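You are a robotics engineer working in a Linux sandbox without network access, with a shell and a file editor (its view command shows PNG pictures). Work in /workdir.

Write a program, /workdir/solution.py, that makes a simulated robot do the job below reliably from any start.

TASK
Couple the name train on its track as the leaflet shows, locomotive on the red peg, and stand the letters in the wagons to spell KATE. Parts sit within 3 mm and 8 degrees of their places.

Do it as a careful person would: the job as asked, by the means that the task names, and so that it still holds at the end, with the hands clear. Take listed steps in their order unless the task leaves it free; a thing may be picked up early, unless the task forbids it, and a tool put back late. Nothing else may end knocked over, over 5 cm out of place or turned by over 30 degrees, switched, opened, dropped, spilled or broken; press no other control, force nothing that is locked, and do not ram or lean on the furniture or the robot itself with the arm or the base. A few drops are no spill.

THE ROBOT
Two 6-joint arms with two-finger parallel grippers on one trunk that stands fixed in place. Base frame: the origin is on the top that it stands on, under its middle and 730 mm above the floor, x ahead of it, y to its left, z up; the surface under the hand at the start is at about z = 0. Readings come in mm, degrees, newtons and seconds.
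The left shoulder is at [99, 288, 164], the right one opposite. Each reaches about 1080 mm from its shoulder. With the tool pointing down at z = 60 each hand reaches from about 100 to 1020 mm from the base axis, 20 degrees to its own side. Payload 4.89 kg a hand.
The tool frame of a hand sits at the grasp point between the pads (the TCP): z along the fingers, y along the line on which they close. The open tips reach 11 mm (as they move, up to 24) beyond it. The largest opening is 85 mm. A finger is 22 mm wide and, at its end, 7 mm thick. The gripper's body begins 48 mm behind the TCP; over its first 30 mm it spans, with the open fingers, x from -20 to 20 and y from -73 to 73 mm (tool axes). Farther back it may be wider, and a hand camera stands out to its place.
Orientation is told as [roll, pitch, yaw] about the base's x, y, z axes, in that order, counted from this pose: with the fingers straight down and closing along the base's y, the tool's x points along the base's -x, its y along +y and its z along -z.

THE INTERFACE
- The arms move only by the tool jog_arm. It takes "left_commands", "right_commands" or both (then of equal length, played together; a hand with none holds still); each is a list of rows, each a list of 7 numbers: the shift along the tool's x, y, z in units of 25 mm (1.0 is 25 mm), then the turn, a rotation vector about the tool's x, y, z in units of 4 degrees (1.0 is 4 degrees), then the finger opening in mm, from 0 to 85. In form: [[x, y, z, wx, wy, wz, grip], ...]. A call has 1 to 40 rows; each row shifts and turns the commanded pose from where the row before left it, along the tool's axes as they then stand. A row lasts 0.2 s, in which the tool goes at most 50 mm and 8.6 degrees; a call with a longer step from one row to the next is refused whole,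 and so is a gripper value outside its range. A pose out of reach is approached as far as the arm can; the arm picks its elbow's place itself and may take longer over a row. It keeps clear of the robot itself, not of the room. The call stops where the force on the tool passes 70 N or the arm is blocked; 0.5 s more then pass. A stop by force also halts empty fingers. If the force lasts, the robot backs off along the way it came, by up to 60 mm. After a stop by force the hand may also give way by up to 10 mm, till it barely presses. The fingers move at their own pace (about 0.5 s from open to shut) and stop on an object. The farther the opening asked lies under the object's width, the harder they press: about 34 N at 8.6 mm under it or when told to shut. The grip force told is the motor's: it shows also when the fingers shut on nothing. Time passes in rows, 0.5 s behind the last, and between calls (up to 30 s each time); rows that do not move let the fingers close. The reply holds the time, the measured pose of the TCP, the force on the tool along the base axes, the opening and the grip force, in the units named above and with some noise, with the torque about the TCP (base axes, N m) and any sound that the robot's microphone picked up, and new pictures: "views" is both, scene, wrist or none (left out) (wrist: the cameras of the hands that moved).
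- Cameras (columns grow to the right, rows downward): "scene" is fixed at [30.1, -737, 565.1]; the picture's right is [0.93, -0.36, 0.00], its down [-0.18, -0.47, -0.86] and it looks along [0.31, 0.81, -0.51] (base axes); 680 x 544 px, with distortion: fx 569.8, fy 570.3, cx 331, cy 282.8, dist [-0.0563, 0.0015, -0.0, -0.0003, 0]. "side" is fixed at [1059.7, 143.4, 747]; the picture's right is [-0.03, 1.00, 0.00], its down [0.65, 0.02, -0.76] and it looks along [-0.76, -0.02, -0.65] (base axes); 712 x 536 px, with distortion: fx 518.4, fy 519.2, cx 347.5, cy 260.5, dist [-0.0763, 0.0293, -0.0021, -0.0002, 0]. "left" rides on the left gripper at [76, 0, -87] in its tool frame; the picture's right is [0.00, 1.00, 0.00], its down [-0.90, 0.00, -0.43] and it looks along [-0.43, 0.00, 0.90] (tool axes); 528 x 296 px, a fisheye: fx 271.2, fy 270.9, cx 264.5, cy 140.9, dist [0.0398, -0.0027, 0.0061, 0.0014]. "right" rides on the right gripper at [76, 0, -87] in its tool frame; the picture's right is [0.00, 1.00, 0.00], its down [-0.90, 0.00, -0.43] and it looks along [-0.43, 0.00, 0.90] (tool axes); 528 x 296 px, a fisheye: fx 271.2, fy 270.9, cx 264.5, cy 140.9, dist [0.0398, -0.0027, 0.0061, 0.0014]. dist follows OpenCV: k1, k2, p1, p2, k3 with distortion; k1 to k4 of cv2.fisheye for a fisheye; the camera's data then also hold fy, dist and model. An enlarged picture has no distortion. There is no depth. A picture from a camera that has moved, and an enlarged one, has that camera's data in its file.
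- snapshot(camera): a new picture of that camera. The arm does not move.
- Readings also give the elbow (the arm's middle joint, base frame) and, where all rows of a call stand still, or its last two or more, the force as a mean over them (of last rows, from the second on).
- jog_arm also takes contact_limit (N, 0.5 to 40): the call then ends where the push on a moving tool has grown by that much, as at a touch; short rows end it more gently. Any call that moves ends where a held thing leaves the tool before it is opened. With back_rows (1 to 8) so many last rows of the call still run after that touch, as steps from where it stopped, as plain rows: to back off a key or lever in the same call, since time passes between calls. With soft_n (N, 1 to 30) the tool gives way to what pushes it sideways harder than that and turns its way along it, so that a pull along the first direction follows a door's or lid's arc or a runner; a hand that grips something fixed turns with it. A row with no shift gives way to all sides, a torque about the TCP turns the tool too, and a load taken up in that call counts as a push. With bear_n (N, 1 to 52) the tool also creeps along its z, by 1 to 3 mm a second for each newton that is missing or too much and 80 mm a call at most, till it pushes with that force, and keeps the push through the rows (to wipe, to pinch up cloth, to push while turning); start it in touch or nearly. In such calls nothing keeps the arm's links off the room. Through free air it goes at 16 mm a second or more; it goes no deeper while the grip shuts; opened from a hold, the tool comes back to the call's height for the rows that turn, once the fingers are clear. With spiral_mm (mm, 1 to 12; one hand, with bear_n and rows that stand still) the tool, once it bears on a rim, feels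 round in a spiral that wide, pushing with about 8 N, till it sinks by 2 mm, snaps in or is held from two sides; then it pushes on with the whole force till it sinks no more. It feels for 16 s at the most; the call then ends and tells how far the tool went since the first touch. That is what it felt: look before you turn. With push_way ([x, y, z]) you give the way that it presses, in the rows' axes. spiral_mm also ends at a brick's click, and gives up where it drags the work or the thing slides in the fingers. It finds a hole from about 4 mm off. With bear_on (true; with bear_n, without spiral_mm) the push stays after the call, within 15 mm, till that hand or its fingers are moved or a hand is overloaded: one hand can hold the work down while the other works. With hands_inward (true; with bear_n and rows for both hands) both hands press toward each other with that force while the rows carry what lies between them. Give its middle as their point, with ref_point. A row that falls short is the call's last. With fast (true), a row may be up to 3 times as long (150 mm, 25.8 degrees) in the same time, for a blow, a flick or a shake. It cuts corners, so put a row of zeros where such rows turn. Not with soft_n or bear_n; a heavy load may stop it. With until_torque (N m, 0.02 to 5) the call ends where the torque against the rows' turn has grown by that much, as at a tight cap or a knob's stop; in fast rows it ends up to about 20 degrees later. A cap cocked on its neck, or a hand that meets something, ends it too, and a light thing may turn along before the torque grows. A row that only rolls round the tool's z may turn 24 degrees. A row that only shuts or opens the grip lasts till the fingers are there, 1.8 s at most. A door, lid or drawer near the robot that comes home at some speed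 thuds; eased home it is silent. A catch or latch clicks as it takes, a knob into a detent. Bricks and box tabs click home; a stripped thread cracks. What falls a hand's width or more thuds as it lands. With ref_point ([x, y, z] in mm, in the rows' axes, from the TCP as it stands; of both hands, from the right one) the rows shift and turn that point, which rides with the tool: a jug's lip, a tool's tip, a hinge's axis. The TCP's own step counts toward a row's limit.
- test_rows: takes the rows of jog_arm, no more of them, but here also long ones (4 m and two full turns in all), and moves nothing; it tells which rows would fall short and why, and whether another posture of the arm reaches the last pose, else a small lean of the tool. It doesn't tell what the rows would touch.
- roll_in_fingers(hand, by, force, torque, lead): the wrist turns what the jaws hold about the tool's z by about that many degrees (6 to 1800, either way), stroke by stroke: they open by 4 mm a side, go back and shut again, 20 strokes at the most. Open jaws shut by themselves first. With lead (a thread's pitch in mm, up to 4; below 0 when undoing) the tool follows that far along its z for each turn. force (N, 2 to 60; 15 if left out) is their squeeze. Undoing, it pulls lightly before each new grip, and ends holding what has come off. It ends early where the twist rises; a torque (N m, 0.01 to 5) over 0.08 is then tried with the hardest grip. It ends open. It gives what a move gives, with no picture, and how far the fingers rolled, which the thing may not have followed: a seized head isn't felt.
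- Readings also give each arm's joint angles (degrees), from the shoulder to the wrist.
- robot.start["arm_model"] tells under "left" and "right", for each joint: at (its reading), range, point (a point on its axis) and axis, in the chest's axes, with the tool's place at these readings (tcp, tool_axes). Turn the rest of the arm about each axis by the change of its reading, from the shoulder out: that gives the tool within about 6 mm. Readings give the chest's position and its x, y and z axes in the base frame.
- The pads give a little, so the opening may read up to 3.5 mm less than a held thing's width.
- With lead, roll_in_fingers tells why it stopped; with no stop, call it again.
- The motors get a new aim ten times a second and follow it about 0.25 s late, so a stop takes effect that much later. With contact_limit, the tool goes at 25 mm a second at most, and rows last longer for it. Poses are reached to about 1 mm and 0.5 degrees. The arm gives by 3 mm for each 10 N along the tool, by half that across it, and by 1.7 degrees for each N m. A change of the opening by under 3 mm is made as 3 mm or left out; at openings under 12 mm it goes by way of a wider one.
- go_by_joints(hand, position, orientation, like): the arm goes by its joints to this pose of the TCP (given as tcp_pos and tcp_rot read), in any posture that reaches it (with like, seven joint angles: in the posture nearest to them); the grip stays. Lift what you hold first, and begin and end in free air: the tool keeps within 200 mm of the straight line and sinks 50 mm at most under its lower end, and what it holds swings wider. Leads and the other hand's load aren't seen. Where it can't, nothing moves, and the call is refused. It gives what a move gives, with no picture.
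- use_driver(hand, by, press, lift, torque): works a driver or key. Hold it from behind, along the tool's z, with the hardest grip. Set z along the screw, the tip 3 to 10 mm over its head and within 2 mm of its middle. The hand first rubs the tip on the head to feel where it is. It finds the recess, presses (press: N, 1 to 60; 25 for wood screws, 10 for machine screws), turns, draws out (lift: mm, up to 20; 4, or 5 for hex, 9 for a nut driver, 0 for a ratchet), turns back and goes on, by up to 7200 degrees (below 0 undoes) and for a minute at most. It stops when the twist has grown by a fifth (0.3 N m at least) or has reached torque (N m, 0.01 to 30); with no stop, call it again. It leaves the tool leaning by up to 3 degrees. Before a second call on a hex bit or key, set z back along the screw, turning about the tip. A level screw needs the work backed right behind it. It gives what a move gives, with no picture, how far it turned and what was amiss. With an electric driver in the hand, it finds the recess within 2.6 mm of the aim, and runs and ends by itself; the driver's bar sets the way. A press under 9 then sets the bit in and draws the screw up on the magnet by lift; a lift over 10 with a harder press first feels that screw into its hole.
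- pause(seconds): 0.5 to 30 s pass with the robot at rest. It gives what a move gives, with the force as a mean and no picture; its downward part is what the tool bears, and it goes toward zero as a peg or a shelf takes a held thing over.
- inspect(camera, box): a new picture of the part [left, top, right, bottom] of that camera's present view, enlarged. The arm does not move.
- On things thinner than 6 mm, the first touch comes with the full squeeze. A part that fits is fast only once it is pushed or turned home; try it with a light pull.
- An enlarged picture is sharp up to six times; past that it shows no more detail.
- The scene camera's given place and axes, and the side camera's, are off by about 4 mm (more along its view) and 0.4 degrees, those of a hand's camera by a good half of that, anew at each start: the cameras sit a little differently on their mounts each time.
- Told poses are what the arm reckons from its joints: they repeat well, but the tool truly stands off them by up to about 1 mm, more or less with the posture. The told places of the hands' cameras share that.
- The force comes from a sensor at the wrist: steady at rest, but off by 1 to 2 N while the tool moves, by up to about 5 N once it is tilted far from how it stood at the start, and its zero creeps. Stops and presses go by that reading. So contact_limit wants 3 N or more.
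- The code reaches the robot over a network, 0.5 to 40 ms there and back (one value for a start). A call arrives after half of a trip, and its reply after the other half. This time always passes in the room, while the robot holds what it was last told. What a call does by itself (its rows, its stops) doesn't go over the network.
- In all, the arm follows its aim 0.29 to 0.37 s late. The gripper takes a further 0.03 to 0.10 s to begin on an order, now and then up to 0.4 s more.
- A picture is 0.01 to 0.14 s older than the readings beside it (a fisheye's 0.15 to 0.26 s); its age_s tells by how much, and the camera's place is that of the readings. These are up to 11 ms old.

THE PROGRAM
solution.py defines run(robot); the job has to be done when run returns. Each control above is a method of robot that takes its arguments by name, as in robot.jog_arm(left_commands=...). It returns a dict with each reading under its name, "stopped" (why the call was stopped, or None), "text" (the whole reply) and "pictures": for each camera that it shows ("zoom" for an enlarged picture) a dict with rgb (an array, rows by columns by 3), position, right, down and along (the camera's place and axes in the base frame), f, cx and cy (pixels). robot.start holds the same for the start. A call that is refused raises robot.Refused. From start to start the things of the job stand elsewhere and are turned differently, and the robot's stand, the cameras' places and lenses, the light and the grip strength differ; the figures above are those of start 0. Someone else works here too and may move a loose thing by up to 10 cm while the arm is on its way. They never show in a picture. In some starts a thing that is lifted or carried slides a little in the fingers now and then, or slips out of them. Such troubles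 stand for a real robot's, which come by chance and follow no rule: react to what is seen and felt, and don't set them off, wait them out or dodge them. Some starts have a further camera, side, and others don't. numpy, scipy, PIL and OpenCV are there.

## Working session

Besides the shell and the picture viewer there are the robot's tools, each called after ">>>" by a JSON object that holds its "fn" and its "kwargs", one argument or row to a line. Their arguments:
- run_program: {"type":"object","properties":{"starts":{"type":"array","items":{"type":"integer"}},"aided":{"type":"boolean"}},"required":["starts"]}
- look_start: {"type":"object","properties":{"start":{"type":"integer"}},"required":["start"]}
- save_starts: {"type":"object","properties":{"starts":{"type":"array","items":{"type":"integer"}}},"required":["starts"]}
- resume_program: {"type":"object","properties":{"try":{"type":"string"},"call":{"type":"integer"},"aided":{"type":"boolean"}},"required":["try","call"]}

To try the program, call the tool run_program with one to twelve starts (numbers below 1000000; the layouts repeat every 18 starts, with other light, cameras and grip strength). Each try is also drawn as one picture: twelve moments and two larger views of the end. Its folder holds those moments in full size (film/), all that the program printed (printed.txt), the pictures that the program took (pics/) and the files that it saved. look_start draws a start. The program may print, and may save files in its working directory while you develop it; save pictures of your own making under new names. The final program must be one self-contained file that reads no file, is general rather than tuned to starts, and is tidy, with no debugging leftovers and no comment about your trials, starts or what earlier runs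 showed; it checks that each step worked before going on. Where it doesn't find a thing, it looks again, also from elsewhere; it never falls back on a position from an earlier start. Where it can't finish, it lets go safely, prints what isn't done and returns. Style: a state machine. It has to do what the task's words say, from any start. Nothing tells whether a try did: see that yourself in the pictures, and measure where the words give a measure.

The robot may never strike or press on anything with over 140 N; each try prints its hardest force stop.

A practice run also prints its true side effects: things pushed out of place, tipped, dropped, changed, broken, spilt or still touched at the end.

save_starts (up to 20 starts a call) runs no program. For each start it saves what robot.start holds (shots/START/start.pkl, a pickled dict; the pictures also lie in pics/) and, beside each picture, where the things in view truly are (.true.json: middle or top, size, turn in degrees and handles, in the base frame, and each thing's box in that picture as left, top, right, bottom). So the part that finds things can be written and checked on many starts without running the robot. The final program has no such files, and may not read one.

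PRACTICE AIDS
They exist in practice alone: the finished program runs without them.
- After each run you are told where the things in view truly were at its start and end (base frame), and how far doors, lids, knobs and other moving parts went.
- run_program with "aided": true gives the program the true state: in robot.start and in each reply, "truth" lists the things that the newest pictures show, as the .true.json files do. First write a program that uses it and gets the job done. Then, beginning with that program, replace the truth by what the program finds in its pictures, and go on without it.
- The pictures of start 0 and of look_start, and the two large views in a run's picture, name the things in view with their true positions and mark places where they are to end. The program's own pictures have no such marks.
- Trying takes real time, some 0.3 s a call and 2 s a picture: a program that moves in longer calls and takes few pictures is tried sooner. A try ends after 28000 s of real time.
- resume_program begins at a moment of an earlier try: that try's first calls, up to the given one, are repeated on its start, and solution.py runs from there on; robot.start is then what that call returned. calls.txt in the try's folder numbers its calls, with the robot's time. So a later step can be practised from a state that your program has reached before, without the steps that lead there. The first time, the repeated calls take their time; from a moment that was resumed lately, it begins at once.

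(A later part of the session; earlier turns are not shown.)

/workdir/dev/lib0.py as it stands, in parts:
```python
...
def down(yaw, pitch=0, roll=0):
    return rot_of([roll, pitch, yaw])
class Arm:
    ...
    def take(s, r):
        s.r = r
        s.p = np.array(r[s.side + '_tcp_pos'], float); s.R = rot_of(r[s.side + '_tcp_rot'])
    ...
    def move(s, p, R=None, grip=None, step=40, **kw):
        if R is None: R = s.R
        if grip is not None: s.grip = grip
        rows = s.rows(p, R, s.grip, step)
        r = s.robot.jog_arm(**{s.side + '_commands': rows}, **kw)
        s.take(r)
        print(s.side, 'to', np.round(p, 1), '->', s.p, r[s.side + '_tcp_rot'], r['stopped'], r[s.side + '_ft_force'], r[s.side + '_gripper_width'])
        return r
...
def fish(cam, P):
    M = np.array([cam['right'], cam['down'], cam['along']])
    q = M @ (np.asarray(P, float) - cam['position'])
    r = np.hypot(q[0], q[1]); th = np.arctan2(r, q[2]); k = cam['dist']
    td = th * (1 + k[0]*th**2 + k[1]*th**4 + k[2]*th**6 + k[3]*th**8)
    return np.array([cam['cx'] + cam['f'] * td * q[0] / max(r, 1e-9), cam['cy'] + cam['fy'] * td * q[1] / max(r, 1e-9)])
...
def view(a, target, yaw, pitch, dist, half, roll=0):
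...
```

```bash
cd /workdir && cat > dev/mont.py <<'EOF'
import cv2, numpy as np
def mont(ims, cols, size, path, labels=True):
    out=[]
    for i,im in enumerate(ims):
        im=cv2.resize(im,(size,int(size*im.shape[0]/im.shape[1])),interpolation=cv2.INTER_AREA)[:,:,::-1].copy()
        if labels: cv2.putText(im,str(i) if labels is True else str(labels[i]),(5,18),0,0.6,(0,255,255),2)
        out.append(im)
    h=max(o.shape[0] for o in out)
    out=[np.pad(o,((0,h-o.shape[0]),(0,0),(0,0))) for o in out]
    while len(out)%cols: out.append(np.zeros_like(out[0]))
    cv2.imwrite(path,np.vstack([np.hstack(out[i:i+cols]) for i in range(0,len(out),cols)]))
EOF
head -50 runs/003_start1/printed.txt | cut -c1-120; python3 -c "
import sys; sys.path.insert(0,'dev')
from mont import *
import pickle
o=pickle.load(open('runs/003_start1/out.pkl','rb'))
mont([v['pic']['rgb'][::-1,::-1] for v in o['wagon']],5,300,'dev/a.png')
mont([v['pic']['rgb'][::-1,::-1] for v in o['loco']],5,360,'dev/b.png')
"
```

```text
left to [450 200 330] -> [449.7 200.1 329.3] [-0.2, -0.1, 0.0] None [-0.1, 0.5, 0.0] 85.3
left to [496.7 365.   81. ] -> [496.2 365.6  81.5] [0.0, 25.4, 0.1] None [-0.2, 0.0, 0.1] 85.3
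left to [460.2 365.   88.9] -> [460.2 365.6  89.5] [-0.2, -10.1, 0.2] None [0.3, -0.2, -0.2] 85.3
left to [430.3 360.6  77.7] -> [438.7 361.7  80.6] [0.8, -32.2, 4.4] None [1.0, 0.7, -0.2] 85.3
left to [454.3 376.7  86.9] -> [453.6 376.4  87. ] [-0.2, -20.0, -44.7] None [0.1, -0.1, -0.2] 85.3
left to [461.6 400.7  77.7] -> [461.8 401.1  78. ] [-0.2, -40.0, -82.8] None [-0.7, 0.2, 0.5] 85.3
left to [466.6 360.   88.9] -> [467.2 360.3  89. ] [0.1, -0.1, -83.1] None [-0.7, 0.6, 0.1] 85.3
left to [473.2 373.6  88.1] -> [473.1 372.6  88.6] [0.2, -14.8, -130.2] None [-0.6, 0.3, 0.2] 85.3
left to [476.4 346.9  85.5] -> [476.6 347.5  85.2] [0.2, 15.3, -59.9] None [0.2, 0.4, -0.3] 85.3
left to [471.  365.   88.9] -> [470.6 365.2  88.6] [-0.2, 0.1, 0.0] None [-0.3, 0.3, 0.3] 85.3
left to [455.4 352.4  86.9] -> [455.7 353.   87.4] [0.0, -19.9, 50.2] None [0.6, 0.4, 0.2] 85.3
left to [470.4 329.3  77.7] -> [470.  329.1  77.4] [-0.1, -40.3, 97.1] None [0.9, 0.9, 0.4] 85.3
left to [464.1 380.6  87.1] -> [464.4 380.3  87.1] [-0.2, 10.1, 97.0] None [-0.3, 0.0, 0.1] 85.3
left to [471.1 362.1  88.9] -> [470.9 362.2  88.8] [0.0, -9.9, 150.2] None [-0.3, 0.6, 0.0] 85.3
left to [468.5 369.3  88.9] -> [468.7 369.3  89.1] [-0.2, -0.1, 60.1] None [-0.5, 0.7, 0.2] 85.3
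left to [468.6 369.4 149.1] -> [468.9 369.6 149.3] [-0.1, 0.2, -0.3] None [-0.5, 0.5, -0.1] 85.3
left to [463.9 233.4 120. ] -> [463.9 233.5 120.2] [0.3, 25.1, 24.1] None [-1.0, 0.3, 0.1] 85.3
left to [417.4 212.7 123.2] -> [417.9 212.9 123.3] [-0.2, -10.2, 24.1] None [-0.3, 0.4, -0.1] 85.3
left to [385.7 190.7 102. ] -> [385.3 190.1 102.4] [0.0, -39.8, 31.3] None [1.3, 0.8, 0.4] 85.3
left to [404.  233.3 118.4] -> [404.1 233.5 119.2] [0.0, -20.4, -21.1] None [0.2, 0.2, 0.1] 85.3
left to [405.7 271.3 102. ] -> [405.9 271.5 101.7] [0.2, -39.8, -59.1] None [0.2, 0.1, 0.2] 85.3
left to [433.  225.9 125.5] -> [432.5 226.  125.7] [0.0, -0.1, -58.8] None [-0.6, 0.2, -0.1] 85.3
left to [453.6 242.  121.1] -> [453.6 241.6 121.2] [-0.3, -15.0, -130.0] None [-0.6, 0.1, 0.6] 85.3
left to [449.2 211.4 124.1] -> [449.7 212.2 123.8] [-0.2, 15.0, -36.3] None [-0.1, 1.0, 0.4] 85.3
left to [430.7 218.7 125.5] -> [430.8 218.4 125.5] [-0.1, -0.1, 24.1] None [-0.1, 0.2, 0.1] 85.3
left to [426.5 188.  118.4] -> [427.  187.6 118.7] [-0.3, -19.9, 74.2] None [0.4, 1.2, 0.1] 85.3
left to [453.7 191.6 118.4] -> [453.4 191.2 118.7] [0.0, -20.1, 121.0] None [-0.4, 0.4, 0.2] 85.3
left to [431.4 228.7 125.2] -> [431.2 229.1 125. ] [-0.2, 10.0, 120.9] None [-0.6, 0.0, 0.0] 85.3
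left to [453.6 210.8 123.2] -> [453.9 210.9 123. ] [-0.1, -10.2, 150.1] None [-1.1, 0.6, 0.2] 85.3
left to [435.4 215.3 125.5] -> [435.9 215.7 126. ] [0.0, 0.3, 84.4] None [-0.2, -0.1, 0.0] 85.3
left to [435.9 215.7 185.9] -> [435.2 215.7 186.5] [0.0, -0.3, -0.1] None [-0.7, 0.4, -0.2] 85.3
['stopped', 'text', '3.41 times; it has an f, cx and cy of its own', 'pictures']
left to [450 400 300] -> [450.2 399.5 299.6] [-0.3, 0.1, 0.0] None [-0.6, 0.1, -0.2] 85.3
right to [ 400 -350  300] -> [ 399.6 -350.1  300.2] [-0.1, -0.1, 0.0] None [0.4, -0.1, 0.0] 85.3
right to [430.7  85.   69. ] -> [430.6  85.4  69.8] [-0.1, 25.3, -0.2] None [-0.1, -0.4, 0.3] 85.3
right to [394.2  85.   76.9] -> [394.3  85.   76.7] [0.1, -10.0, 0.3] None [0.8, -0.2, 0.2] 85.3
right to [364.   85.   65.7] -> [363.8  84.3  66.3] [0.1, -39.9, -0.2] None [0.9, -0.3, 0.0] 85.3
right to [388.3  96.7  74.9] -> [387.9  96.8  74.9] [0.1, -20.3, -45.1] None [0.3, -0.7, 0.4] 85.3
right to [400.  121.   65.7] -> [400.4 121.4  66.1] [-0.1, -39.7, -89.9] None [0.9, -1.1, 0.5] 85.3
right to [400.   69.3  75.1] -> [400.2  70.1  75.5] [0.3, 9.9, -89.9] None [0.0, 0.4, 0.6] 85.3
right to [396.2  81.8  76.9] -> [397.   79.1  76.3] [-0.8, 1.2, -132.8] None [0.4, -0.4, 0.4] 85.3
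right to [403.2  81.2  76.9] -> [403.4  80.8  76.5] [-0.2, -0.1, -49.7] None [-0.2, -0.3, 0.3] 85.3
right to [395.9  80.9  76.9] -> [395.6  81.2  77.1] [0.2, -10.4, 45.1] None [0.0, -0.2, 0.3] 85.3
right to [400.   53.6  68.6] -> [400.4  53.7  69. ] [-0.1, -34.6, 90.1] None [-1.1, 0.1, 0.8] 85.3
right to [400.  100.7  75.1] -> [399.4 100.7  74.8] [-0.2, 9.7, 90.0] None [0.5, -0.7, -0.1] 85.3
right to [ 395.  -208.7  105.9] -> [ 395.1 -209.1  106.2] [0.1, 9.8, 90.1] None [0.1, -0.2, 0.3] 85.3
right to [ 339.5 -215.    88. ] -> [ 339.7 -215.2   88.1] [0.3, -30.1, -0.2] None [0.5, 0.1, 0.5] 85.3
right to [ 395.  -173.6   96.5] -> [ 394.9 -174.2   96.3] [-0.1, -20.2, -89.9] None [0.7, -0.3, 0.8] 85.3
right to [ 417.5 -215.   103.3] -> [ 417.5 -214.3  103.1] [0.0, 20.1, -0.1] None [-0.4, -0.5, 0.3] 85.3
right to [400.3 -65.  282.5] -> [399.9 -65.1 282.5] [-0.2, 20.0, -0.2] None [-0.2, 0.0, 0.2] 85.3
```

View /workdir/dev/a.png

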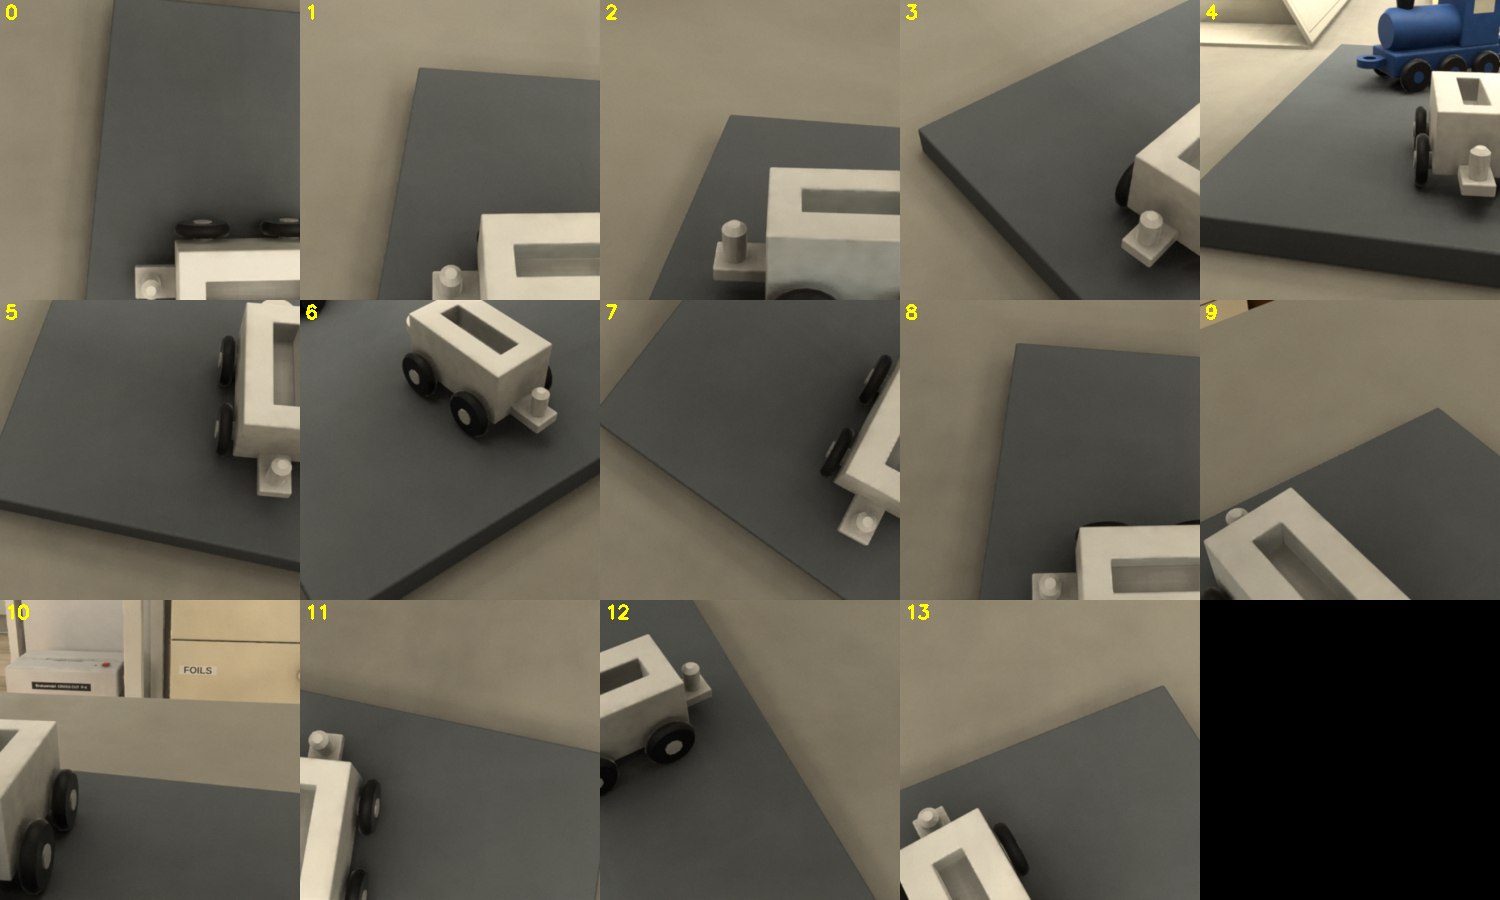

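View /workdir/dev/b.png

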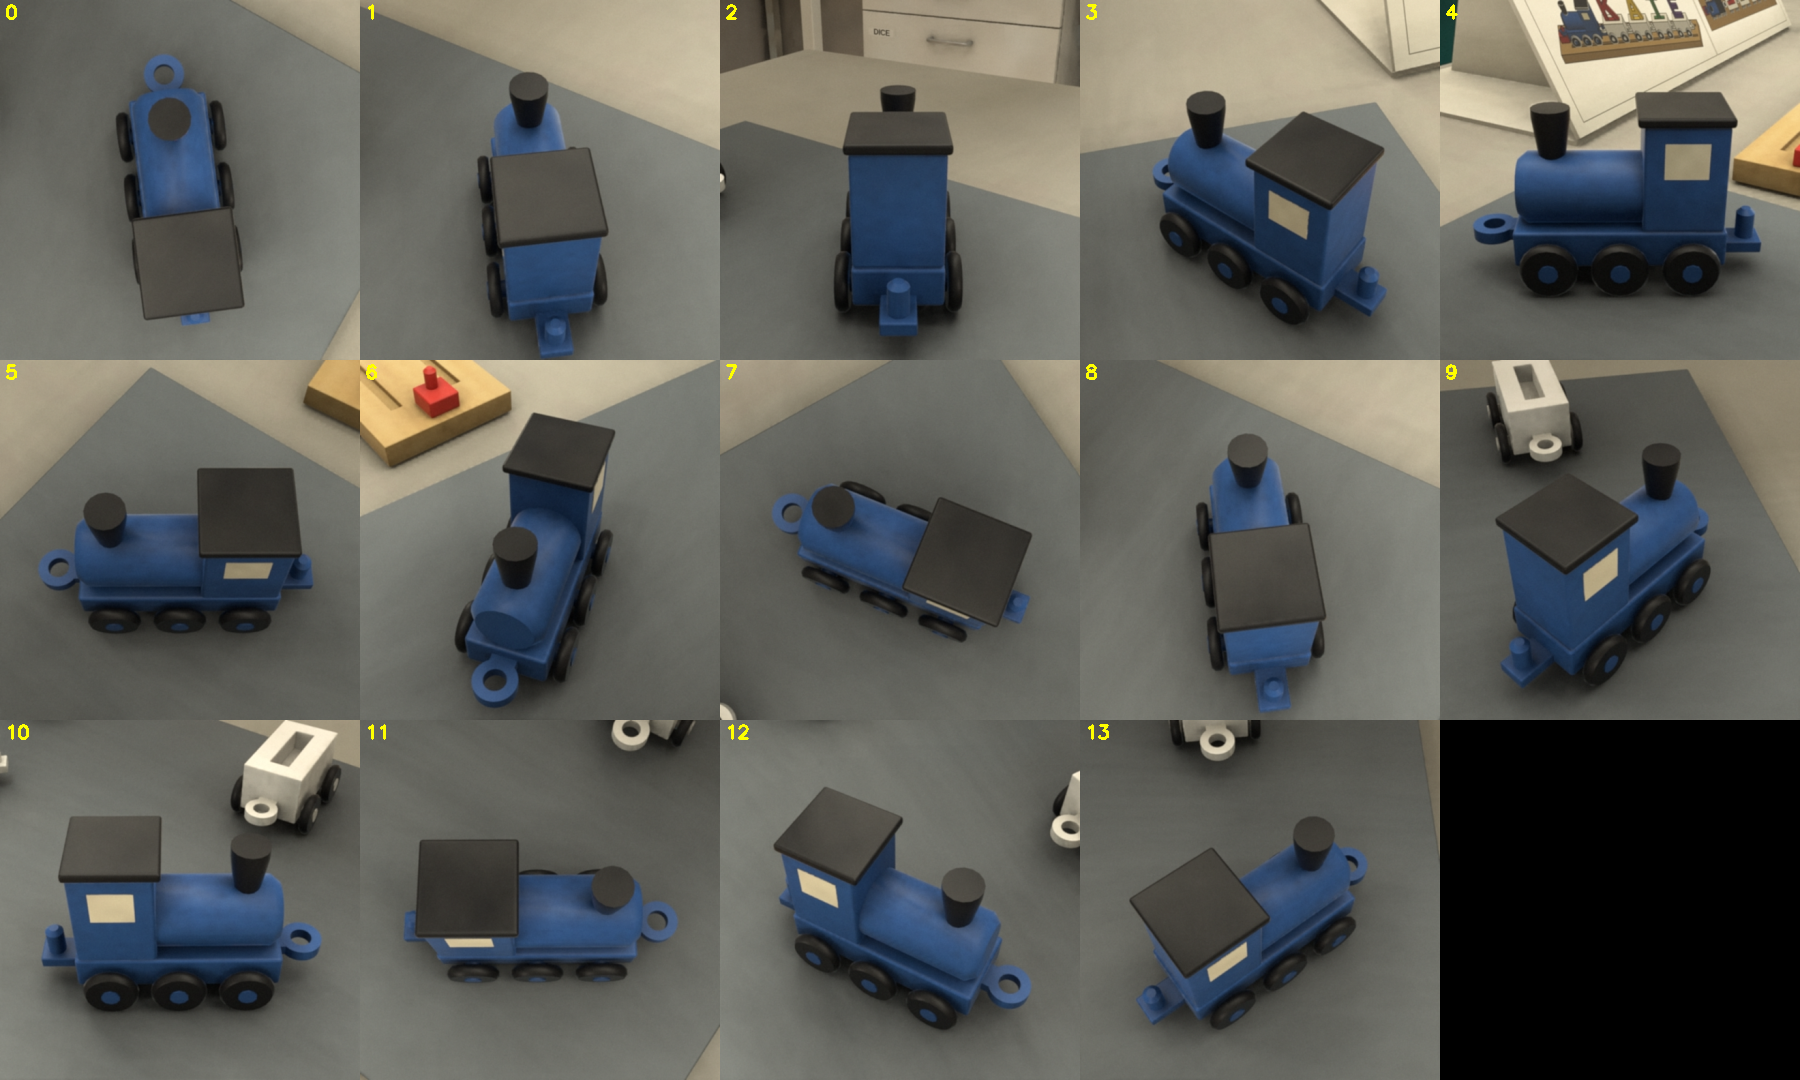

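```bash
cd /workdir && python3 -c "
import sys; sys.path.insert(0,'dev')
from mont import *
import pickle
o=pickle.load(open('runs/003_start1/out.pkl','rb'))
mont([v['pic']['rgb'][::-1,::-1] for v in [o['peg'][i] for i in (0,2,3,4,9)]+o['track'][:3]+o['track'][4:6]],5,320,'dev/a.png')
mont([o['letters'][i]['pic']['rgb'][::-1,::-1] for i in (1,2,3,4,7,8,10,11,14,15)],5,320,'dev/b.png')
"
```

```text
(no output)
```

View /workdir/dev/a.png

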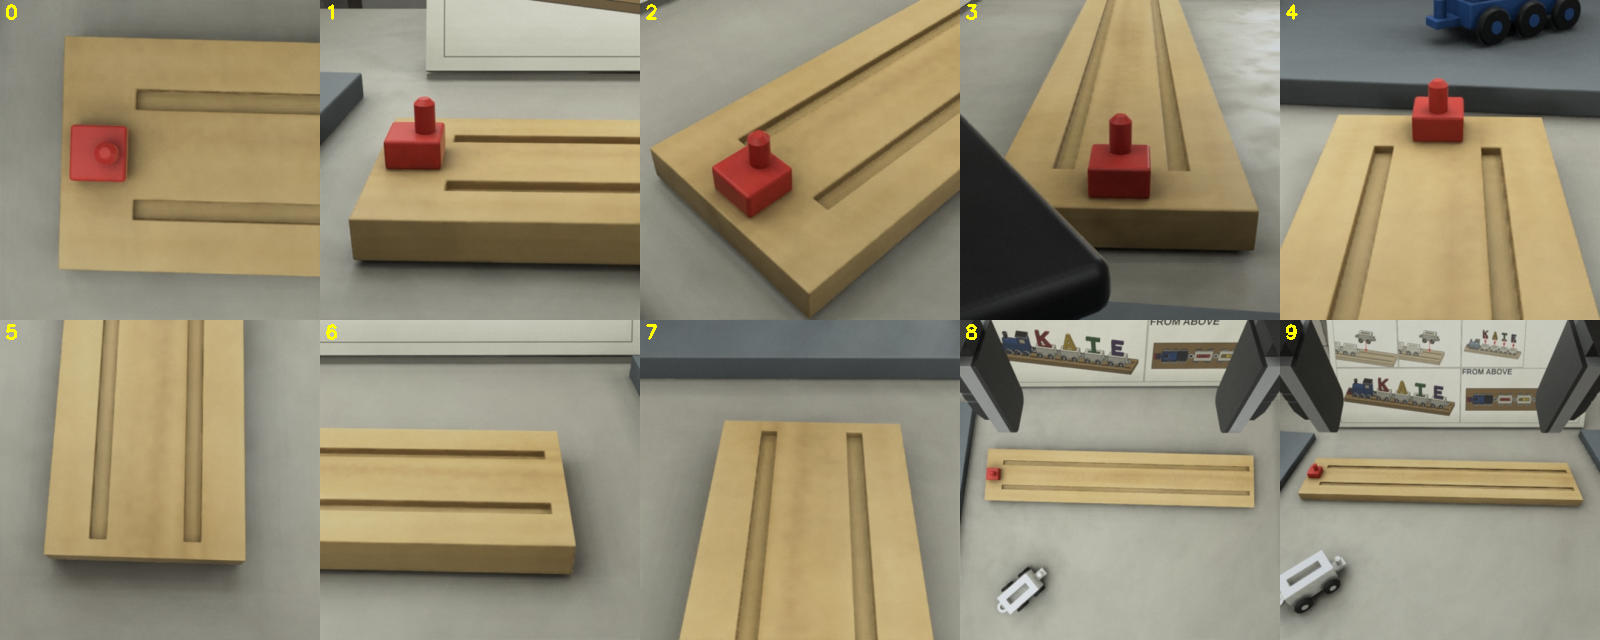

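View /workdir/dev/b.png

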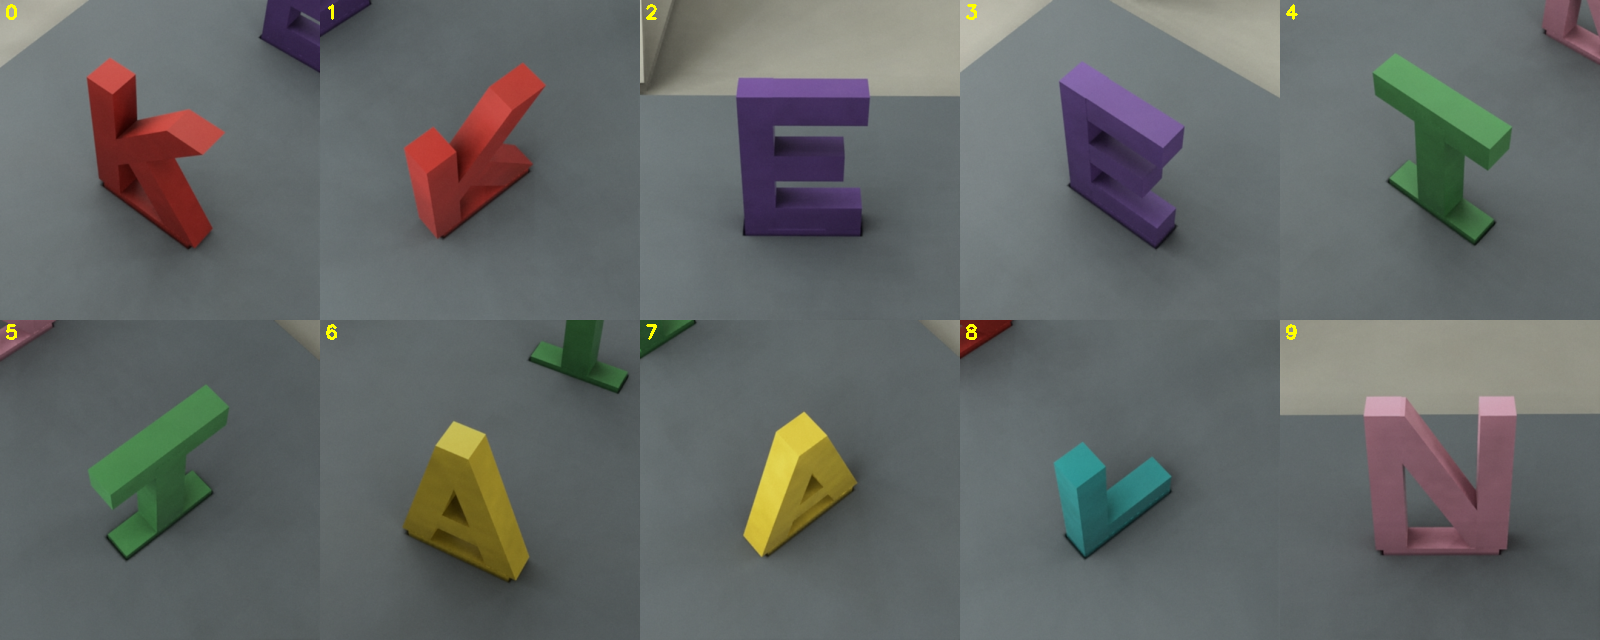

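```bash
cd /workdir && cat dev/lib0.py > solution.py; cat >> solution.py <<'EOF'
def near(robot, name, p):
    r = robot.snapshot(camera='side')
    c = [t for t in r['truth'] if t['name'] == name]
    return min(c, key=lambda t: np.linalg.norm(np.array(t['centre']) - p))
def zoom(robot, side, target, half):
    cam = robot.snapshot(camera=side)['pictures'][side]
    u = fish(cam, target); h = 271 * half / np.linalg.norm(cam['position'] - target)
    box = [max(0, u[0] - h), max(0, u[1] - h), min(528, u[0] + h), min(296, u[1] + h)]
    return robot.inspect(camera=side, box=[float(b) for b in box])['pictures']['zoom']
def run(robot):
    L = Arm(robot, 'left'); Rr = Arm(robot, 'right')
    out = {}
    L.move(L.p + [0, 0, 80]); Rr.move(Rr.p + [0, 0, 80])
    L.move([423, 338, 200]); L.move([423, 338, 110])
    tgt = near(robot, 'toy wagon', [423, 338, 27])['centre']; print(tgt)
    out['wagon'] = []
    for yaw, pitch in ((0, 25), (0, -10), (19, -25), (-45, -20), (-71, -35), (-71, 0), (-130, -15), (-60, 15), (0, 0), (50, -20), (109, -40), (109, 10), (150, -10), (60, 0)):
        out['wagon'].append(view(L, tgt, yaw, pitch, 175, 45))
    L.move([400, 300, 200], down(0))
    r = robot.test_rows(left_commands=[[0, 0, 4, 0, 0, 0, 85], [10, 0, 0, 0, 0, 0, 85], [0, 0, 0, 0, 0, 45, 85]]); print(r)
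    r = robot.test_rows(left_commands=[[0, 0, 1, 0, 0, 0, 85]]); print(r)
    r = robot.test_rows(left_commands=[[0, 0, 0, 0, 0, 60, 85]]); print(r)
    r = robot.test_rows(left_commands=[[-40, 0, 0, 0, 0, 0, 85]]); print(r)
    def show(tag, r, s='left'): print(tag, r['time_s'], r[s + '_tcp_pos'], r[s + '_tcp_rot'], r[s + '_ft_force'], r[s + '_gripper_width'])
    for i in range(3): show('pause', robot.pause(seconds=0.5))
    for d in (0.2, 0.2, 0.2, -0.2, -0.2, 0.5, 0.5, -0.5, -0.5, 1, 1, -1, -1, 0, 0, 0, 5, -5, 5, -5, 20, -20, 20, -20):
        show('x %.1f' % d, robot.jog_arm(left_commands=[[-d / 25, 0, 0, 0, 0, 0, 85]]))
    show('pause', robot.pause(seconds=1))
    for d in (10, -10, 10, -10):
        show('z %.1f' % d, robot.jog_arm(left_commands=[[0, 0, -d / 250, 0, 0, 0, 85]] * 10))
        show('pause', robot.pause(seconds=0.5))
    L.take(robot.pause(seconds=0.5))
    out['letters'] = {}
    L.move([300, 100, 250], down(0))
    Rr.move([400, -300, 330])
    for name, p in (('K', [325, -265]), ('E', [400, -265]), ('T', [325, -365]), ('A', [250, -365])):
        Rr.move([*p, 140], down(90), grip=40)
        r = Rr.move([*p, 56], step=15)
        if abs(Rr.p[2] - 56) > 3 or np.hypot(*(Rr.p[:2] - p)) > 3: continue
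        r = Rr.move(Rr.p, grip=0); print(r['right_finger_force'])
        Rr.move([*p, 140], step=10)
        Rr.move([380, -120, 180], down(0))
        rec = dict(own=zoom(robot, 'right', Rr.p + [0, 0, -25], 42), p=Rr.p.copy(), R=Rr.R.copy(), other=[])
        c = Rr.p + [0, 0, -25]
        for yaw, pitch in ((-90, -50), (-60, -45)):
            rec['other'].append(view(L, c, yaw, pitch, 270, 45))
        if name == 'K':
            rec['wide'] = [view(L, c + [0, 0, 100], -90, -60, 400, 170), view(L, c + [0, 0, 30], -90, -60, 300, 70)]
            Rr.move(Rr.p, down(90)); rec['wide'] += [view(L, c + [0, 0, 100], -90, -60, 450, 170)]
            rec['wide'][-1]['pr'] = (Rr.p.copy(), Rr.R.copy())
        out['letters'][name] = rec
        L.move([300, 100, 250], down(0))
        Rr.move([*p, 140], down(90)); Rr.move([*p, 70]); Rr.move([*p, 70])
        r = Rr.move([*p, 55], step=2, contact_limit=6); print(r['text'] if name == 'K' else '')
        Rr.move(Rr.p, grip=40); Rr.move([*p, 140])
    pickle.dump(out, open('out.pkl', 'wb'))
EOF
```

```text
(no output)
```

>>> {"fn": "run_program", "kwargs": {
  "starts": [15],
  "aided": true
}}

```text
start 15: the program ran to its end; ended at 196 s after 163 calls; force stops 0; side effects: none; picture: runs/004_start15/film.png
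truly, at the start (base frame, mm): train track middle [303.0, 10.0, 17.0], turned -89.0 degrees; toy locomotive middle [492.0, 300.0, 29.0], turned 94.0 degrees; toy wagon middle [176.0, 305.0, 20.0], turned 85.0 degrees; toy wagon middle [167.0, 89.0, 15.0], turned -19.0 degrees; toy wagon middle [423.0, 338.0, 27.0], turned -71.0 degrees; toy wagon middle [294.0, 402.0, 27.0], turned 83.0 degrees; purple letter middle [400.0, -265.0, 30.0], turned -90.0 degrees; red letter middle [325.0, -265.0, 30.0], turned -90.0 degrees; green letter middle [325.0, -365.0, 30.0], turned -90.0 degrees; yellow letter middle [250.0, -365.0, 30.0], turned -90.0 degrees; name train leaflet middle [560.0, 10.0, 133.0], turned -90.0 degrees; pink letter middle [400.0, -365.0, 30.0], turned -90.0 degrees; wagon board middle [320.0, 335.0, 6.0], turned -90.0 degrees; letter board middle [320.0, -315.0, 6.0], turned -90.0 degrees
truly, at the end (base frame, mm): train track middle [303.0, 10.0, 17.0], turned -89.0 degrees; toy locomotive middle [492.0, 300.0, 29.0], turned 94.0 degrees; toy wagon middle [176.0, 305.0, 20.0], turned 85.0 degrees; toy wagon middle [167.0, 89.0, 15.0], turned -19.0 degrees; toy wagon middle [423.0, 338.0, 27.0], turned -71.0 degrees; toy wagon middle [294.0, 402.0, 27.0], turned 83.0 degrees; purple letter middle [400.0, -265.0, 30.0], turned -90.0 degrees; red letter middle [325.0, -265.0, 30.0], turned -90.0 degrees; green letter middle [325.0, -365.0, 30.0], turned -90.0 degrees; yellow letter middle [250.0, -365.0, 30.0], turned -90.0 degrees; letter board middle [320.0, -315.0, 6.0], turned -90.0 degrees; teal letter middle [250.0, -265.0, 30.0], turned -90.0 degrees; pink letter middle [400.0, -365.0, 30.0], turned -90.0 degrees; green lead plug middle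 [319.0, -502.0, 7.0], turned -90.0 degrees; green test lead middle [219.0, -540.0, 3.0]; green lead plug middle [319.0, -578.0, 7.0], turned -90.0 degrees
  0.6 237.2] -> [310.8   0.8 237.7] [0.0, -44.8, -59.9] None [0.7, 2.0, 0.3] 85.3
left to [300 100 250] -> [300.2  99.8 249.8] [-0.1, 0.0, 0.1] None [-0.8, -0.5, 0.0] 85.3
right to [ 400 -265  140] -> [ 399.6 -265.8  140.2] [0.1, -0.1, 89.7] None [0.1, 0.1, 0.2] 8.0
right to [ 400 -265   70] -> [ 400.2 -264.7   70.1] [0.0, -0.1, 89.6] None [-0.4, -0.3, 0.7] 8.0
right to [ 400 -265   70] -> [ 400.2 -264.7   70.3] [0.0, -0.1, 89.6] None [-0.2, -0.3, 0.5] 8.0
right to [ 400 -265   55] -> [ 399.6 -264.9   55.8] [0.0, -0.1, 89.6] stopped in row 8 (right hand): the force on the tool changed by as much as was asked; the commanded pose now lies on the row's line, as far along as the tool got [-0.1, -0.2, 1.1] 8.0

right to [ 399.6 -264.9   55.8] -> [ 399.6 -264.9   55.8] [0.0, -0.1, 89.6] None [-0.2, -0.5, 0.9] 39.9
right to [ 400 -265  140] -> [ 399.9 -264.7  140.2] [0.0, -0.1, 89.6] None [0.0, -0.5, 0.2] 39.9
right to [ 325 -365  140] -> [ 325.4 -364.6  140.3] [0.0, 0.1, 90.2] None [0.0, 0.0, 0.3] 39.9
right to [ 325 -365   56] -> [ 325.  -365.3   55.8] [0.2, 0.2, 90.2] None [-0.2, -0.3, 0.9] 39.9
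right to [ 325.  -365.3   55.8] -> [ 325.  -365.3   55.8] [0.2, 0.2, 90.2] None [-0.2, -0.5, 0.6] 8.0
26.9
right to [ 325 -365  140] -> [ 324.4 -365.1  140. ] [0.2, 0.2, 90.2] None [-0.3, -0.3, -0.1] 8.0
right to [ 380 -120  180] -> [ 380.7 -120.4  180.6] [0.2, -0.3, -0.1] None [-0.2, -0.5, 0.2] 8.0
left to [380.7  25.5 225.6] -> [380.9  25.6 226.3] [0.3, -50.2, -90.4] None [-0.7, 1.9, 0.7] 85.3
left to [3.111e+02 2.000e-01 2.380e+02] -> [ 3.106e+02 -1.000e-01  2.377e+02] [0.2, -44.7, -60.0] None [1.0, 1.6, 0.5] 85.3
left to [300 100 250] -> [300.3 100.  250.1] [-0.1, 0.2, -0.2] None [-0.9, -0.2, -0.2] 85.3
right to [ 325 -365  140] -> [ 324.7 -365.2  140.8] [0.2, 0.1, 90.0] None [-0.1, 0.0, 0.3] 8.0
right to [ 325 -365   70] -> [ 325.2 -364.4   70. ] [0.1, 0.0, 89.9] None [-0.1, -0.6, 0.6] 8.0
right to [ 325 -365   70] -> [ 325.4 -365.6   69.6] [0.1, 0.0, 89.9] None [0.0, -0.3, 0.6] 8.0
right to [ 325 -365   55] -> [ 325.3 -364.8   55.9] [0.1, 0.0, 89.9] None [-0.5, -0.1, 1.5] 8.0

right to [ 325.3 -364.8   55.9] -> [ 325.3 -364.8   55.9] [0.1, 0.0, 89.9] None [-0.1, -0.2, 0.4] 39.9
right to [ 325 -365  140] -> [ 325.  -365.2  139.6] [0.0, 0.0, 89.9] None [-0.2, -0.4, 0.3] 39.9
right to [ 250 -365  140] -> [ 250.4 -365.   139.7] [-0.1, 0.0, 89.9] None [0.1, 0.1, 0.1] 39.9
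right to [ 250 -365   56] -> [ 250.  -365.   124.3] [0.2, 0.0, 89.9] None [-0.2, -0.4, 0.6] 39.9
```

```bash
cd /workdir && sed -n 19,85p runs/004_start15/printed.txt | cut -c1-900; python3 -c "
import sys; sys.path.insert(0,'dev')
from mont import *
import pickle
o=pickle.load(open('runs/004_start15/out.pkl','rb'))
L=o['letters']
ims=[]
for k in 'KET': ims+=[L[k]['own']['rgb'][::-1,::-1],L[k]['other'][0]['pic']['rgb'][::-1,::-1]]
ims+=[v['pic']['rgb'][::-1,::-1] for v in L['K']['wide']]
mont(ims,3,450,'dev/a.png')
"
```

```text
left to [423.3 338.6  98. ] -> [422.8 338.1  97. ] [0.0, 0.3, 60.3] None [0.2, -0.8, -0.2] 85.3
left to [400 300 200] -> [400.1 300.7 200.4] [0.0, -0.2, 0.0] None [-0.1, 0.3, -0.6] 85.3
{'stopped': None, 'text': "left hand would fall short: row 2, 3 (row 2: the arm would meet the robot's body; short by 95.0 mm and 0.0 degrees; no clear posture reaches the last pose from here; it does with the tool turned by [15.0, 0.0, 0.0] degrees about the base axes)", 'left hand would fall short': "row 2, 3 (row 2: the arm would meet the robot's body; short by 95.0 mm and 0.0 degrees; no clear posture reaches the last pose from here; it does with the tool turned by [15.0, 0.0, 0.0] degrees about the base axes)", 'truth': [{'name': 'train track', 'centre': [303.0, 10.0, 17.0], 'size': [360.0, 70.0, 33.0], 'yaw': -89.0, 'tilt': 0, 'foot_top_z': [0.0, 33.0]}, {'name': 'toy locomotive', 'centre': [492.0, 300.0, 29.0], 'size': [94.0, 37.0, 57.0], 'yaw': 94.0, 'tilt': 0, 'foot_top_z': [0.0, 57.0]}, {'name': 'toy wagon', 'centre': [176.0, 305.0, 20.0], 'size': [74.0, 37.0, 30.0], 'yaw': 85.
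{'stopped': None, 'text': 'every row is in reach', 'every row is in reach': '', 'truth': [{'name': 'train track', 'centre': [303.0, 10.0, 17.0], 'size': [360.0, 70.0, 33.0], 'yaw': -89.0, 'tilt': 0, 'foot_top_z': [0.0, 33.0]}, {'name': 'toy locomotive', 'centre': [492.0, 300.0, 29.0], 'size': [94.0, 37.0, 57.0], 'yaw': 94.0, 'tilt': 0, 'foot_top_z': [0.0, 57.0]}, {'name': 'toy wagon', 'centre': [176.0, 305.0, 20.0], 'size': [74.0, 37.0, 30.0], 'yaw': 85.0, 'tilt': 21, 'foot_top_z': [0.0, 41.0]}, {'name': 'toy wagon', 'centre': [167.0, 89.0, 15.0], 'size': [74.0, 37.0, 30.0], 'yaw': -19.0, 'tilt': 0, 'foot_top_z': [0.0, 30.0]}, {'name': 'toy wagon', 'centre': [423.0, 338.0, 27.0], 'size': [74.0, 37.0, 30.0], 'yaw': -71.0, 'tilt': 0, 'foot_top_z': [12.0, 42.0]}, {'name': 'toy wagon', 'centre': [294.0, 402.0, 27.0], 'size': [74.0, 37.0, 30.0], 'yaw': 83.0, 'tilt': 0, 'foot_top_z': [12.0, 42
{'stopped': None, 'text': 'left hand would fall short: row 1 (row 1: joint 6 at its end (1 is at the shoulder); short by 1.0 mm and 67.0 degrees; another posture of the arm reaches the last pose)', 'left hand would fall short': 'row 1 (row 1: joint 6 at its end (1 is at the shoulder); short by 1.0 mm and 67.0 degrees; another posture of the arm reaches the last pose)', 'truth': [{'name': 'train track', 'centre': [303.0, 10.0, 17.0], 'size': [360.0, 70.0, 33.0], 'yaw': -89.0, 'tilt': 0, 'foot_top_z': [0.0, 33.0]}, {'name': 'toy locomotive', 'centre': [492.0, 300.0, 29.0], 'size': [94.0, 37.0, 57.0], 'yaw': 94.0, 'tilt': 0, 'foot_top_z': [0.0, 57.0]}, {'name': 'toy wagon', 'centre': [176.0, 305.0, 20.0], 'size': [74.0, 37.0, 30.0], 'yaw': 85.0, 'tilt': 21, 'foot_top_z': [0.0, 41.0]}, {'name': 'toy wagon', 'centre': [167.0, 89.0, 15.0], 'size': [74.0, 37.0, 30.0], 'yaw': -19.0, 'tilt': 0, '
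{'stopped': None, 'text': 'left hand would fall short: row 1 (row 1: joint 3 at its end (1 is at the shoulder); short by 469.0 mm and 0.0 degrees; no clear posture reaches the last pose from here)', 'left hand would fall short': 'row 1 (row 1: joint 3 at its end (1 is at the shoulder); short by 469.0 mm and 0.0 degrees; no clear posture reaches the last pose from here)', 'truth': [{'name': 'train track', 'centre': [303.0, 10.0, 17.0], 'size': [360.0, 70.0, 33.0], 'yaw': -89.0, 'tilt': 0, 'foot_top_z': [0.0, 33.0]}, {'name': 'toy locomotive', 'centre': [492.0, 300.0, 29.0], 'size': [94.0, 37.0, 57.0], 'yaw': 94.0, 'tilt': 0, 'foot_top_z': [0.0, 57.0]}, {'name': 'toy wagon', 'centre': [176.0, 305.0, 20.0], 'size': [74.0, 37.0, 30.0], 'yaw': 85.0, 'tilt': 21, 'foot_top_z': [0.0, 41.0]}, {'name': 'toy wagon', 'centre': [167.0, 89.0, 15.0], 'size': [74.0, 37.0, 30.0], 'yaw': -19.0, 'tilt': 0,
pause 51.8 [400.4, 300.7, 200.4] [-0.1, -0.1, 0.1] [-0.2, 0.1, -0.7] 85.3
pause 52.8 [400.4, 300.7, 200.4] [-0.1, -0.1, 0.1] [-0.3, 0.2, -0.6] 85.3
pause 53.8 [400.4, 300.7, 200.4] [-0.1, -0.1, 0.1] [-0.3, 0.2, -0.9] 85.3
x 0.2 54.7 [400.4, 300.7, 200.4] [-0.1, -0.1, 0.1] [-0.2, 0.1, -0.7] 85.3
x 0.2 55.5 [400.4, 300.7, 200.4] [-0.1, -0.1, 0.1] [-0.1, 0.1, -0.8] 85.3
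x 0.2 56.4 [400.4, 300.7, 200.4] [-0.1, -0.1, 0.1] [-0.3, 0.5, -0.6] 85.3
x -0.2 57.2 [400.4, 300.7, 200.4] [-0.1, -0.1, 0.1] [-0.4, 0.1, -0.5] 85.3
x -0.2 58.1 [400.4, 300.7, 200.4] [-0.1, -0.1, 0.1] [-0.4, 0.2, -0.6] 85.3
x 0.5 58.9 [400.9, 300.7, 200.5] [-0.1, -0.1, 0.1] [-0.3, 0.2, -0.4] 85.3
x 0.5 59.8 [401.1, 300.8, 200.5] [-0.1, -0.1, 0.1] [-0.2, 0.3, 0.0] 85.3
x -0.5 60.6 [401.1, 300.8, 200.5] [-0.1, -0.1, 0.1] [-0.3, 0.3, -0.2] 85.3
x -0.5 61.4 [400.1, 300.8, 200.4] [-0.1, -0.1, 0.1] [-0.7, -0.2, -0.1] 85.3
x 1.0 62.3 [401.3, 300.8, 200.3] [-0.1, -0.1, 0.1] [-0.3, -0.3, -0.2] 85.3
x 1.0 63.1 [402.5, 300.2, 200.2] [0.0, -0.1, 0.1] [-0.7, -0.2, -0.1] 85.3
x -1.0 64.0 [401.1, 301.1, 200.1] [-0.1, -0.1, 0.1] [-0.9, -0.1, -0.5] 85.3
x -1.0 64.8 [400.3, 300.6, 200.1] [-0.1, -0.1, 0.1] [-0.5, -0.2, -0.3] 85.3
x 0.0 65.7 [400.3, 300.6, 200.2] [-0.1, -0.1, 0.1] [-0.6, -0.3, -0.1] 85.3
x 0.0 66.5 [400.3, 300.6, 200.2] [-0.1, -0.1, 0.1] [-0.5, -0.2, -0.4] 85.3
x 0.0 67.3 [400.3, 300.6, 200.2] [-0.1, -0.1, 0.1] [-0.6, -0.4, -0.2] 85.3
x 5.0 68.2 [405.5, 301.2, 200.3] [-0.1, -0.1, 0.1] [-1.0, -0.2, -0.1] 85.3
x -5.0 69.0 [399.9, 300.6, 199.9] [-0.1, -0.1, 0.1] [-0.3, 0.3, 0.2] 85.3
x 5.0 69.9 [405.4, 301.0, 200.3] [-0.1, -0.1, 0.1] [-0.7, -0.5, 0.1] 85.3
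x -5.0 70.7 [400.9, 300.7, 200.1] [-0.1, -0.1, 0.1] [-0.4, -0.3, -0.2] 85.3
x 20.0 71.5 [421.0, 300.5, 200.4] [0.0, -0.1, 0.1] [-0.9, -0.3, -0.2] 85.3
x -20.0 72.4 [400.1, 300.6, 200.0] [-0.1, -0.2, 0.1] [-0.6, -0.5, -0.2] 85.3
x 20.0 73.2 [420.7, 300.1, 200.5] [0.0, -0.1, 0.1] [-1.6, -0.3, -0.1] 85.3
x -20.0 74.1 [400.1, 300.6, 200.2] [-0.1, -0.2, 0.1] [-0.1, -0.3, 0.8] 85.3
pause 75.6 [400.5, 300.5, 200.2] [-0.1, -0.1, 0.1] [-0.1, -0.3, 0.7] 85.3
z 10.0 78.2 [400.4, 300.6, 210.6] [-0.1, -0.1, 0.1] [-0.4, -0.4, -1.1] 85.3
pause 79.2 [400.5, 300.6, 210.6] [-0.1, -0.1, 0.1] [-0.5, -0.3, -0.8] 85.3
z -10.0 81.9 [400.5, 300.6, 200.6] [-0.1, -0.1, 0.1] [-0.4, -0.5, 0.1] 85.3
pause 82.9 [400.5, 300.6, 200.7] [-0.1, -0.1, 0.1] [-0.5, -0.4, 0.2] 85.3
z 10.0 85.5 [401.0, 300.5, 210.4] [-0.1, -0.1, 0.1] [-0.5, -0.4, -0.5] 85.3
pause 86.5 [401.0, 300.5, 210.4] [-0.1, -0.1, 0.1] [-0.6, -0.5, -0.7] 85.3
z -10.0 89.2 [400.6, 300.4, 200.7] [-0.1, -0.1, 0.1] [-0.9, -0.3, 0.2] 85.3
pause 90.2 [400.6, 300.4, 200.8] [-0.1, -0.1, 0.1] [-0.8, -0.4, 0.0] 85.3
left to [300 100 250] -> [299.3 100.3 249.2] [0.3, -0.1, -0.2] None [-0.2, 0.3, 0.4] 85.3
right to [ 400 -300  330] -> [ 398.9 -299.8  330.2] [0.0, -0.2, -0.1] None [0.2, -0.3, 0.2] 85.3
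right to [ 325 -265  140] -> [ 324.7 -265.1  140.5] [0.3, 0.0, 90.2] None [0.1, -0.2, 0.6] 39.9
right to [ 325 -265   56] -> [ 325.1 -265.1   56.2] [0.3, 0.0, 90.2] None [-0.2, -0.4, 0.4] 39.9
right to [ 325.1 -265.1   56.2] -> [ 325.1 -265.1   56.4] [0.3, 0.0, 90.2] None [-0.7, -0.4, 1.0] 8.0
26.9
right to [ 325 -265  140] -> [ 324.1 -265.2  139.9] [0.3, 0.0, 90.2] None [-0.2, -0.5, -0.3] 8.0
right to [ 380 -120  180] -> [ 380.5 -119.5  179.8] [-0.1, -0.1, -0.1] None [0.0, -0.5, 0.4] 8.0
left to [380.5  26.4 224.8] -> [380.6  27.  225.7] [-0.1, -50.3, -89.6] None [-0.9, 1.9, 0.5] 85.3
left to [310.9   1.1 237.2] -> [310.1   0.6 237.5] [-0.2, -45.1, -59.9] None [0.8, 2.0, 0.1] 85.3
left to [380.5 165.9 308.6] -> [380.7 165.8 309.2] [0.3, -59.9, -89.5] None [-0.7, 1.5, 0.1] 85.3
left to [380.5  66.2 230.7] -> [379.4  66.8 230.8] [0.1, -59.8, -90.1] None [0.1, 2.5, 0.8] 85.3
right to [ 380.5 -119.5  179.8] -> [ 380.5 -119.9  179.8] [0.1, -0.1, 90.1] None [-0.2, -0.3, 0.3] 8.0
left to [380.5 215.8 312.5] -> [380.9 214.9 312.8] [-0.5, -59.9, -89.5] None [-0.3, 1.5, 0.1] 85.3
left to [300 100 250] -> [300.3 100.8 249.8] [0.2, -0.2, 0.1] None [-0.7, 0.4, 0.4] 85.3
right to [ 325 -265  140] -> [ 324.6 -265.1  140.3] [0.0, -0.1, 90.0] None [-0.1, 0.1, 0.7] 8.0
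right to [ 325 -265   70] -> [ 325.7 -265.    69.8] [-0.2, 0.0, 90.0] None [-0.2, -0.4, 0.7] 8.0
right to [ 325 -265   70] -> [ 325.5 -265.1   69.9] [-0.2, 0.0, 90.0] None [-0.3, -0.3, 0.6] 8.0
right to [ 325 -265   55] -> [ 324.3 -265.5   56.5] [-0.1, 0.0, 90.0] None [-0.7, -0.3, 3.8] 8.0
time_s: 133.3
left_tcp_pos: [300.2, 101.0, 249.8]
left_tcp_rot: [0.1, -0.1, 0.0]
left_ft_force: [-0.4, 0.4, 0.6]
left_moment: [-0.04, -0.05, 0.01]
left_gripper_width: 85.3
```

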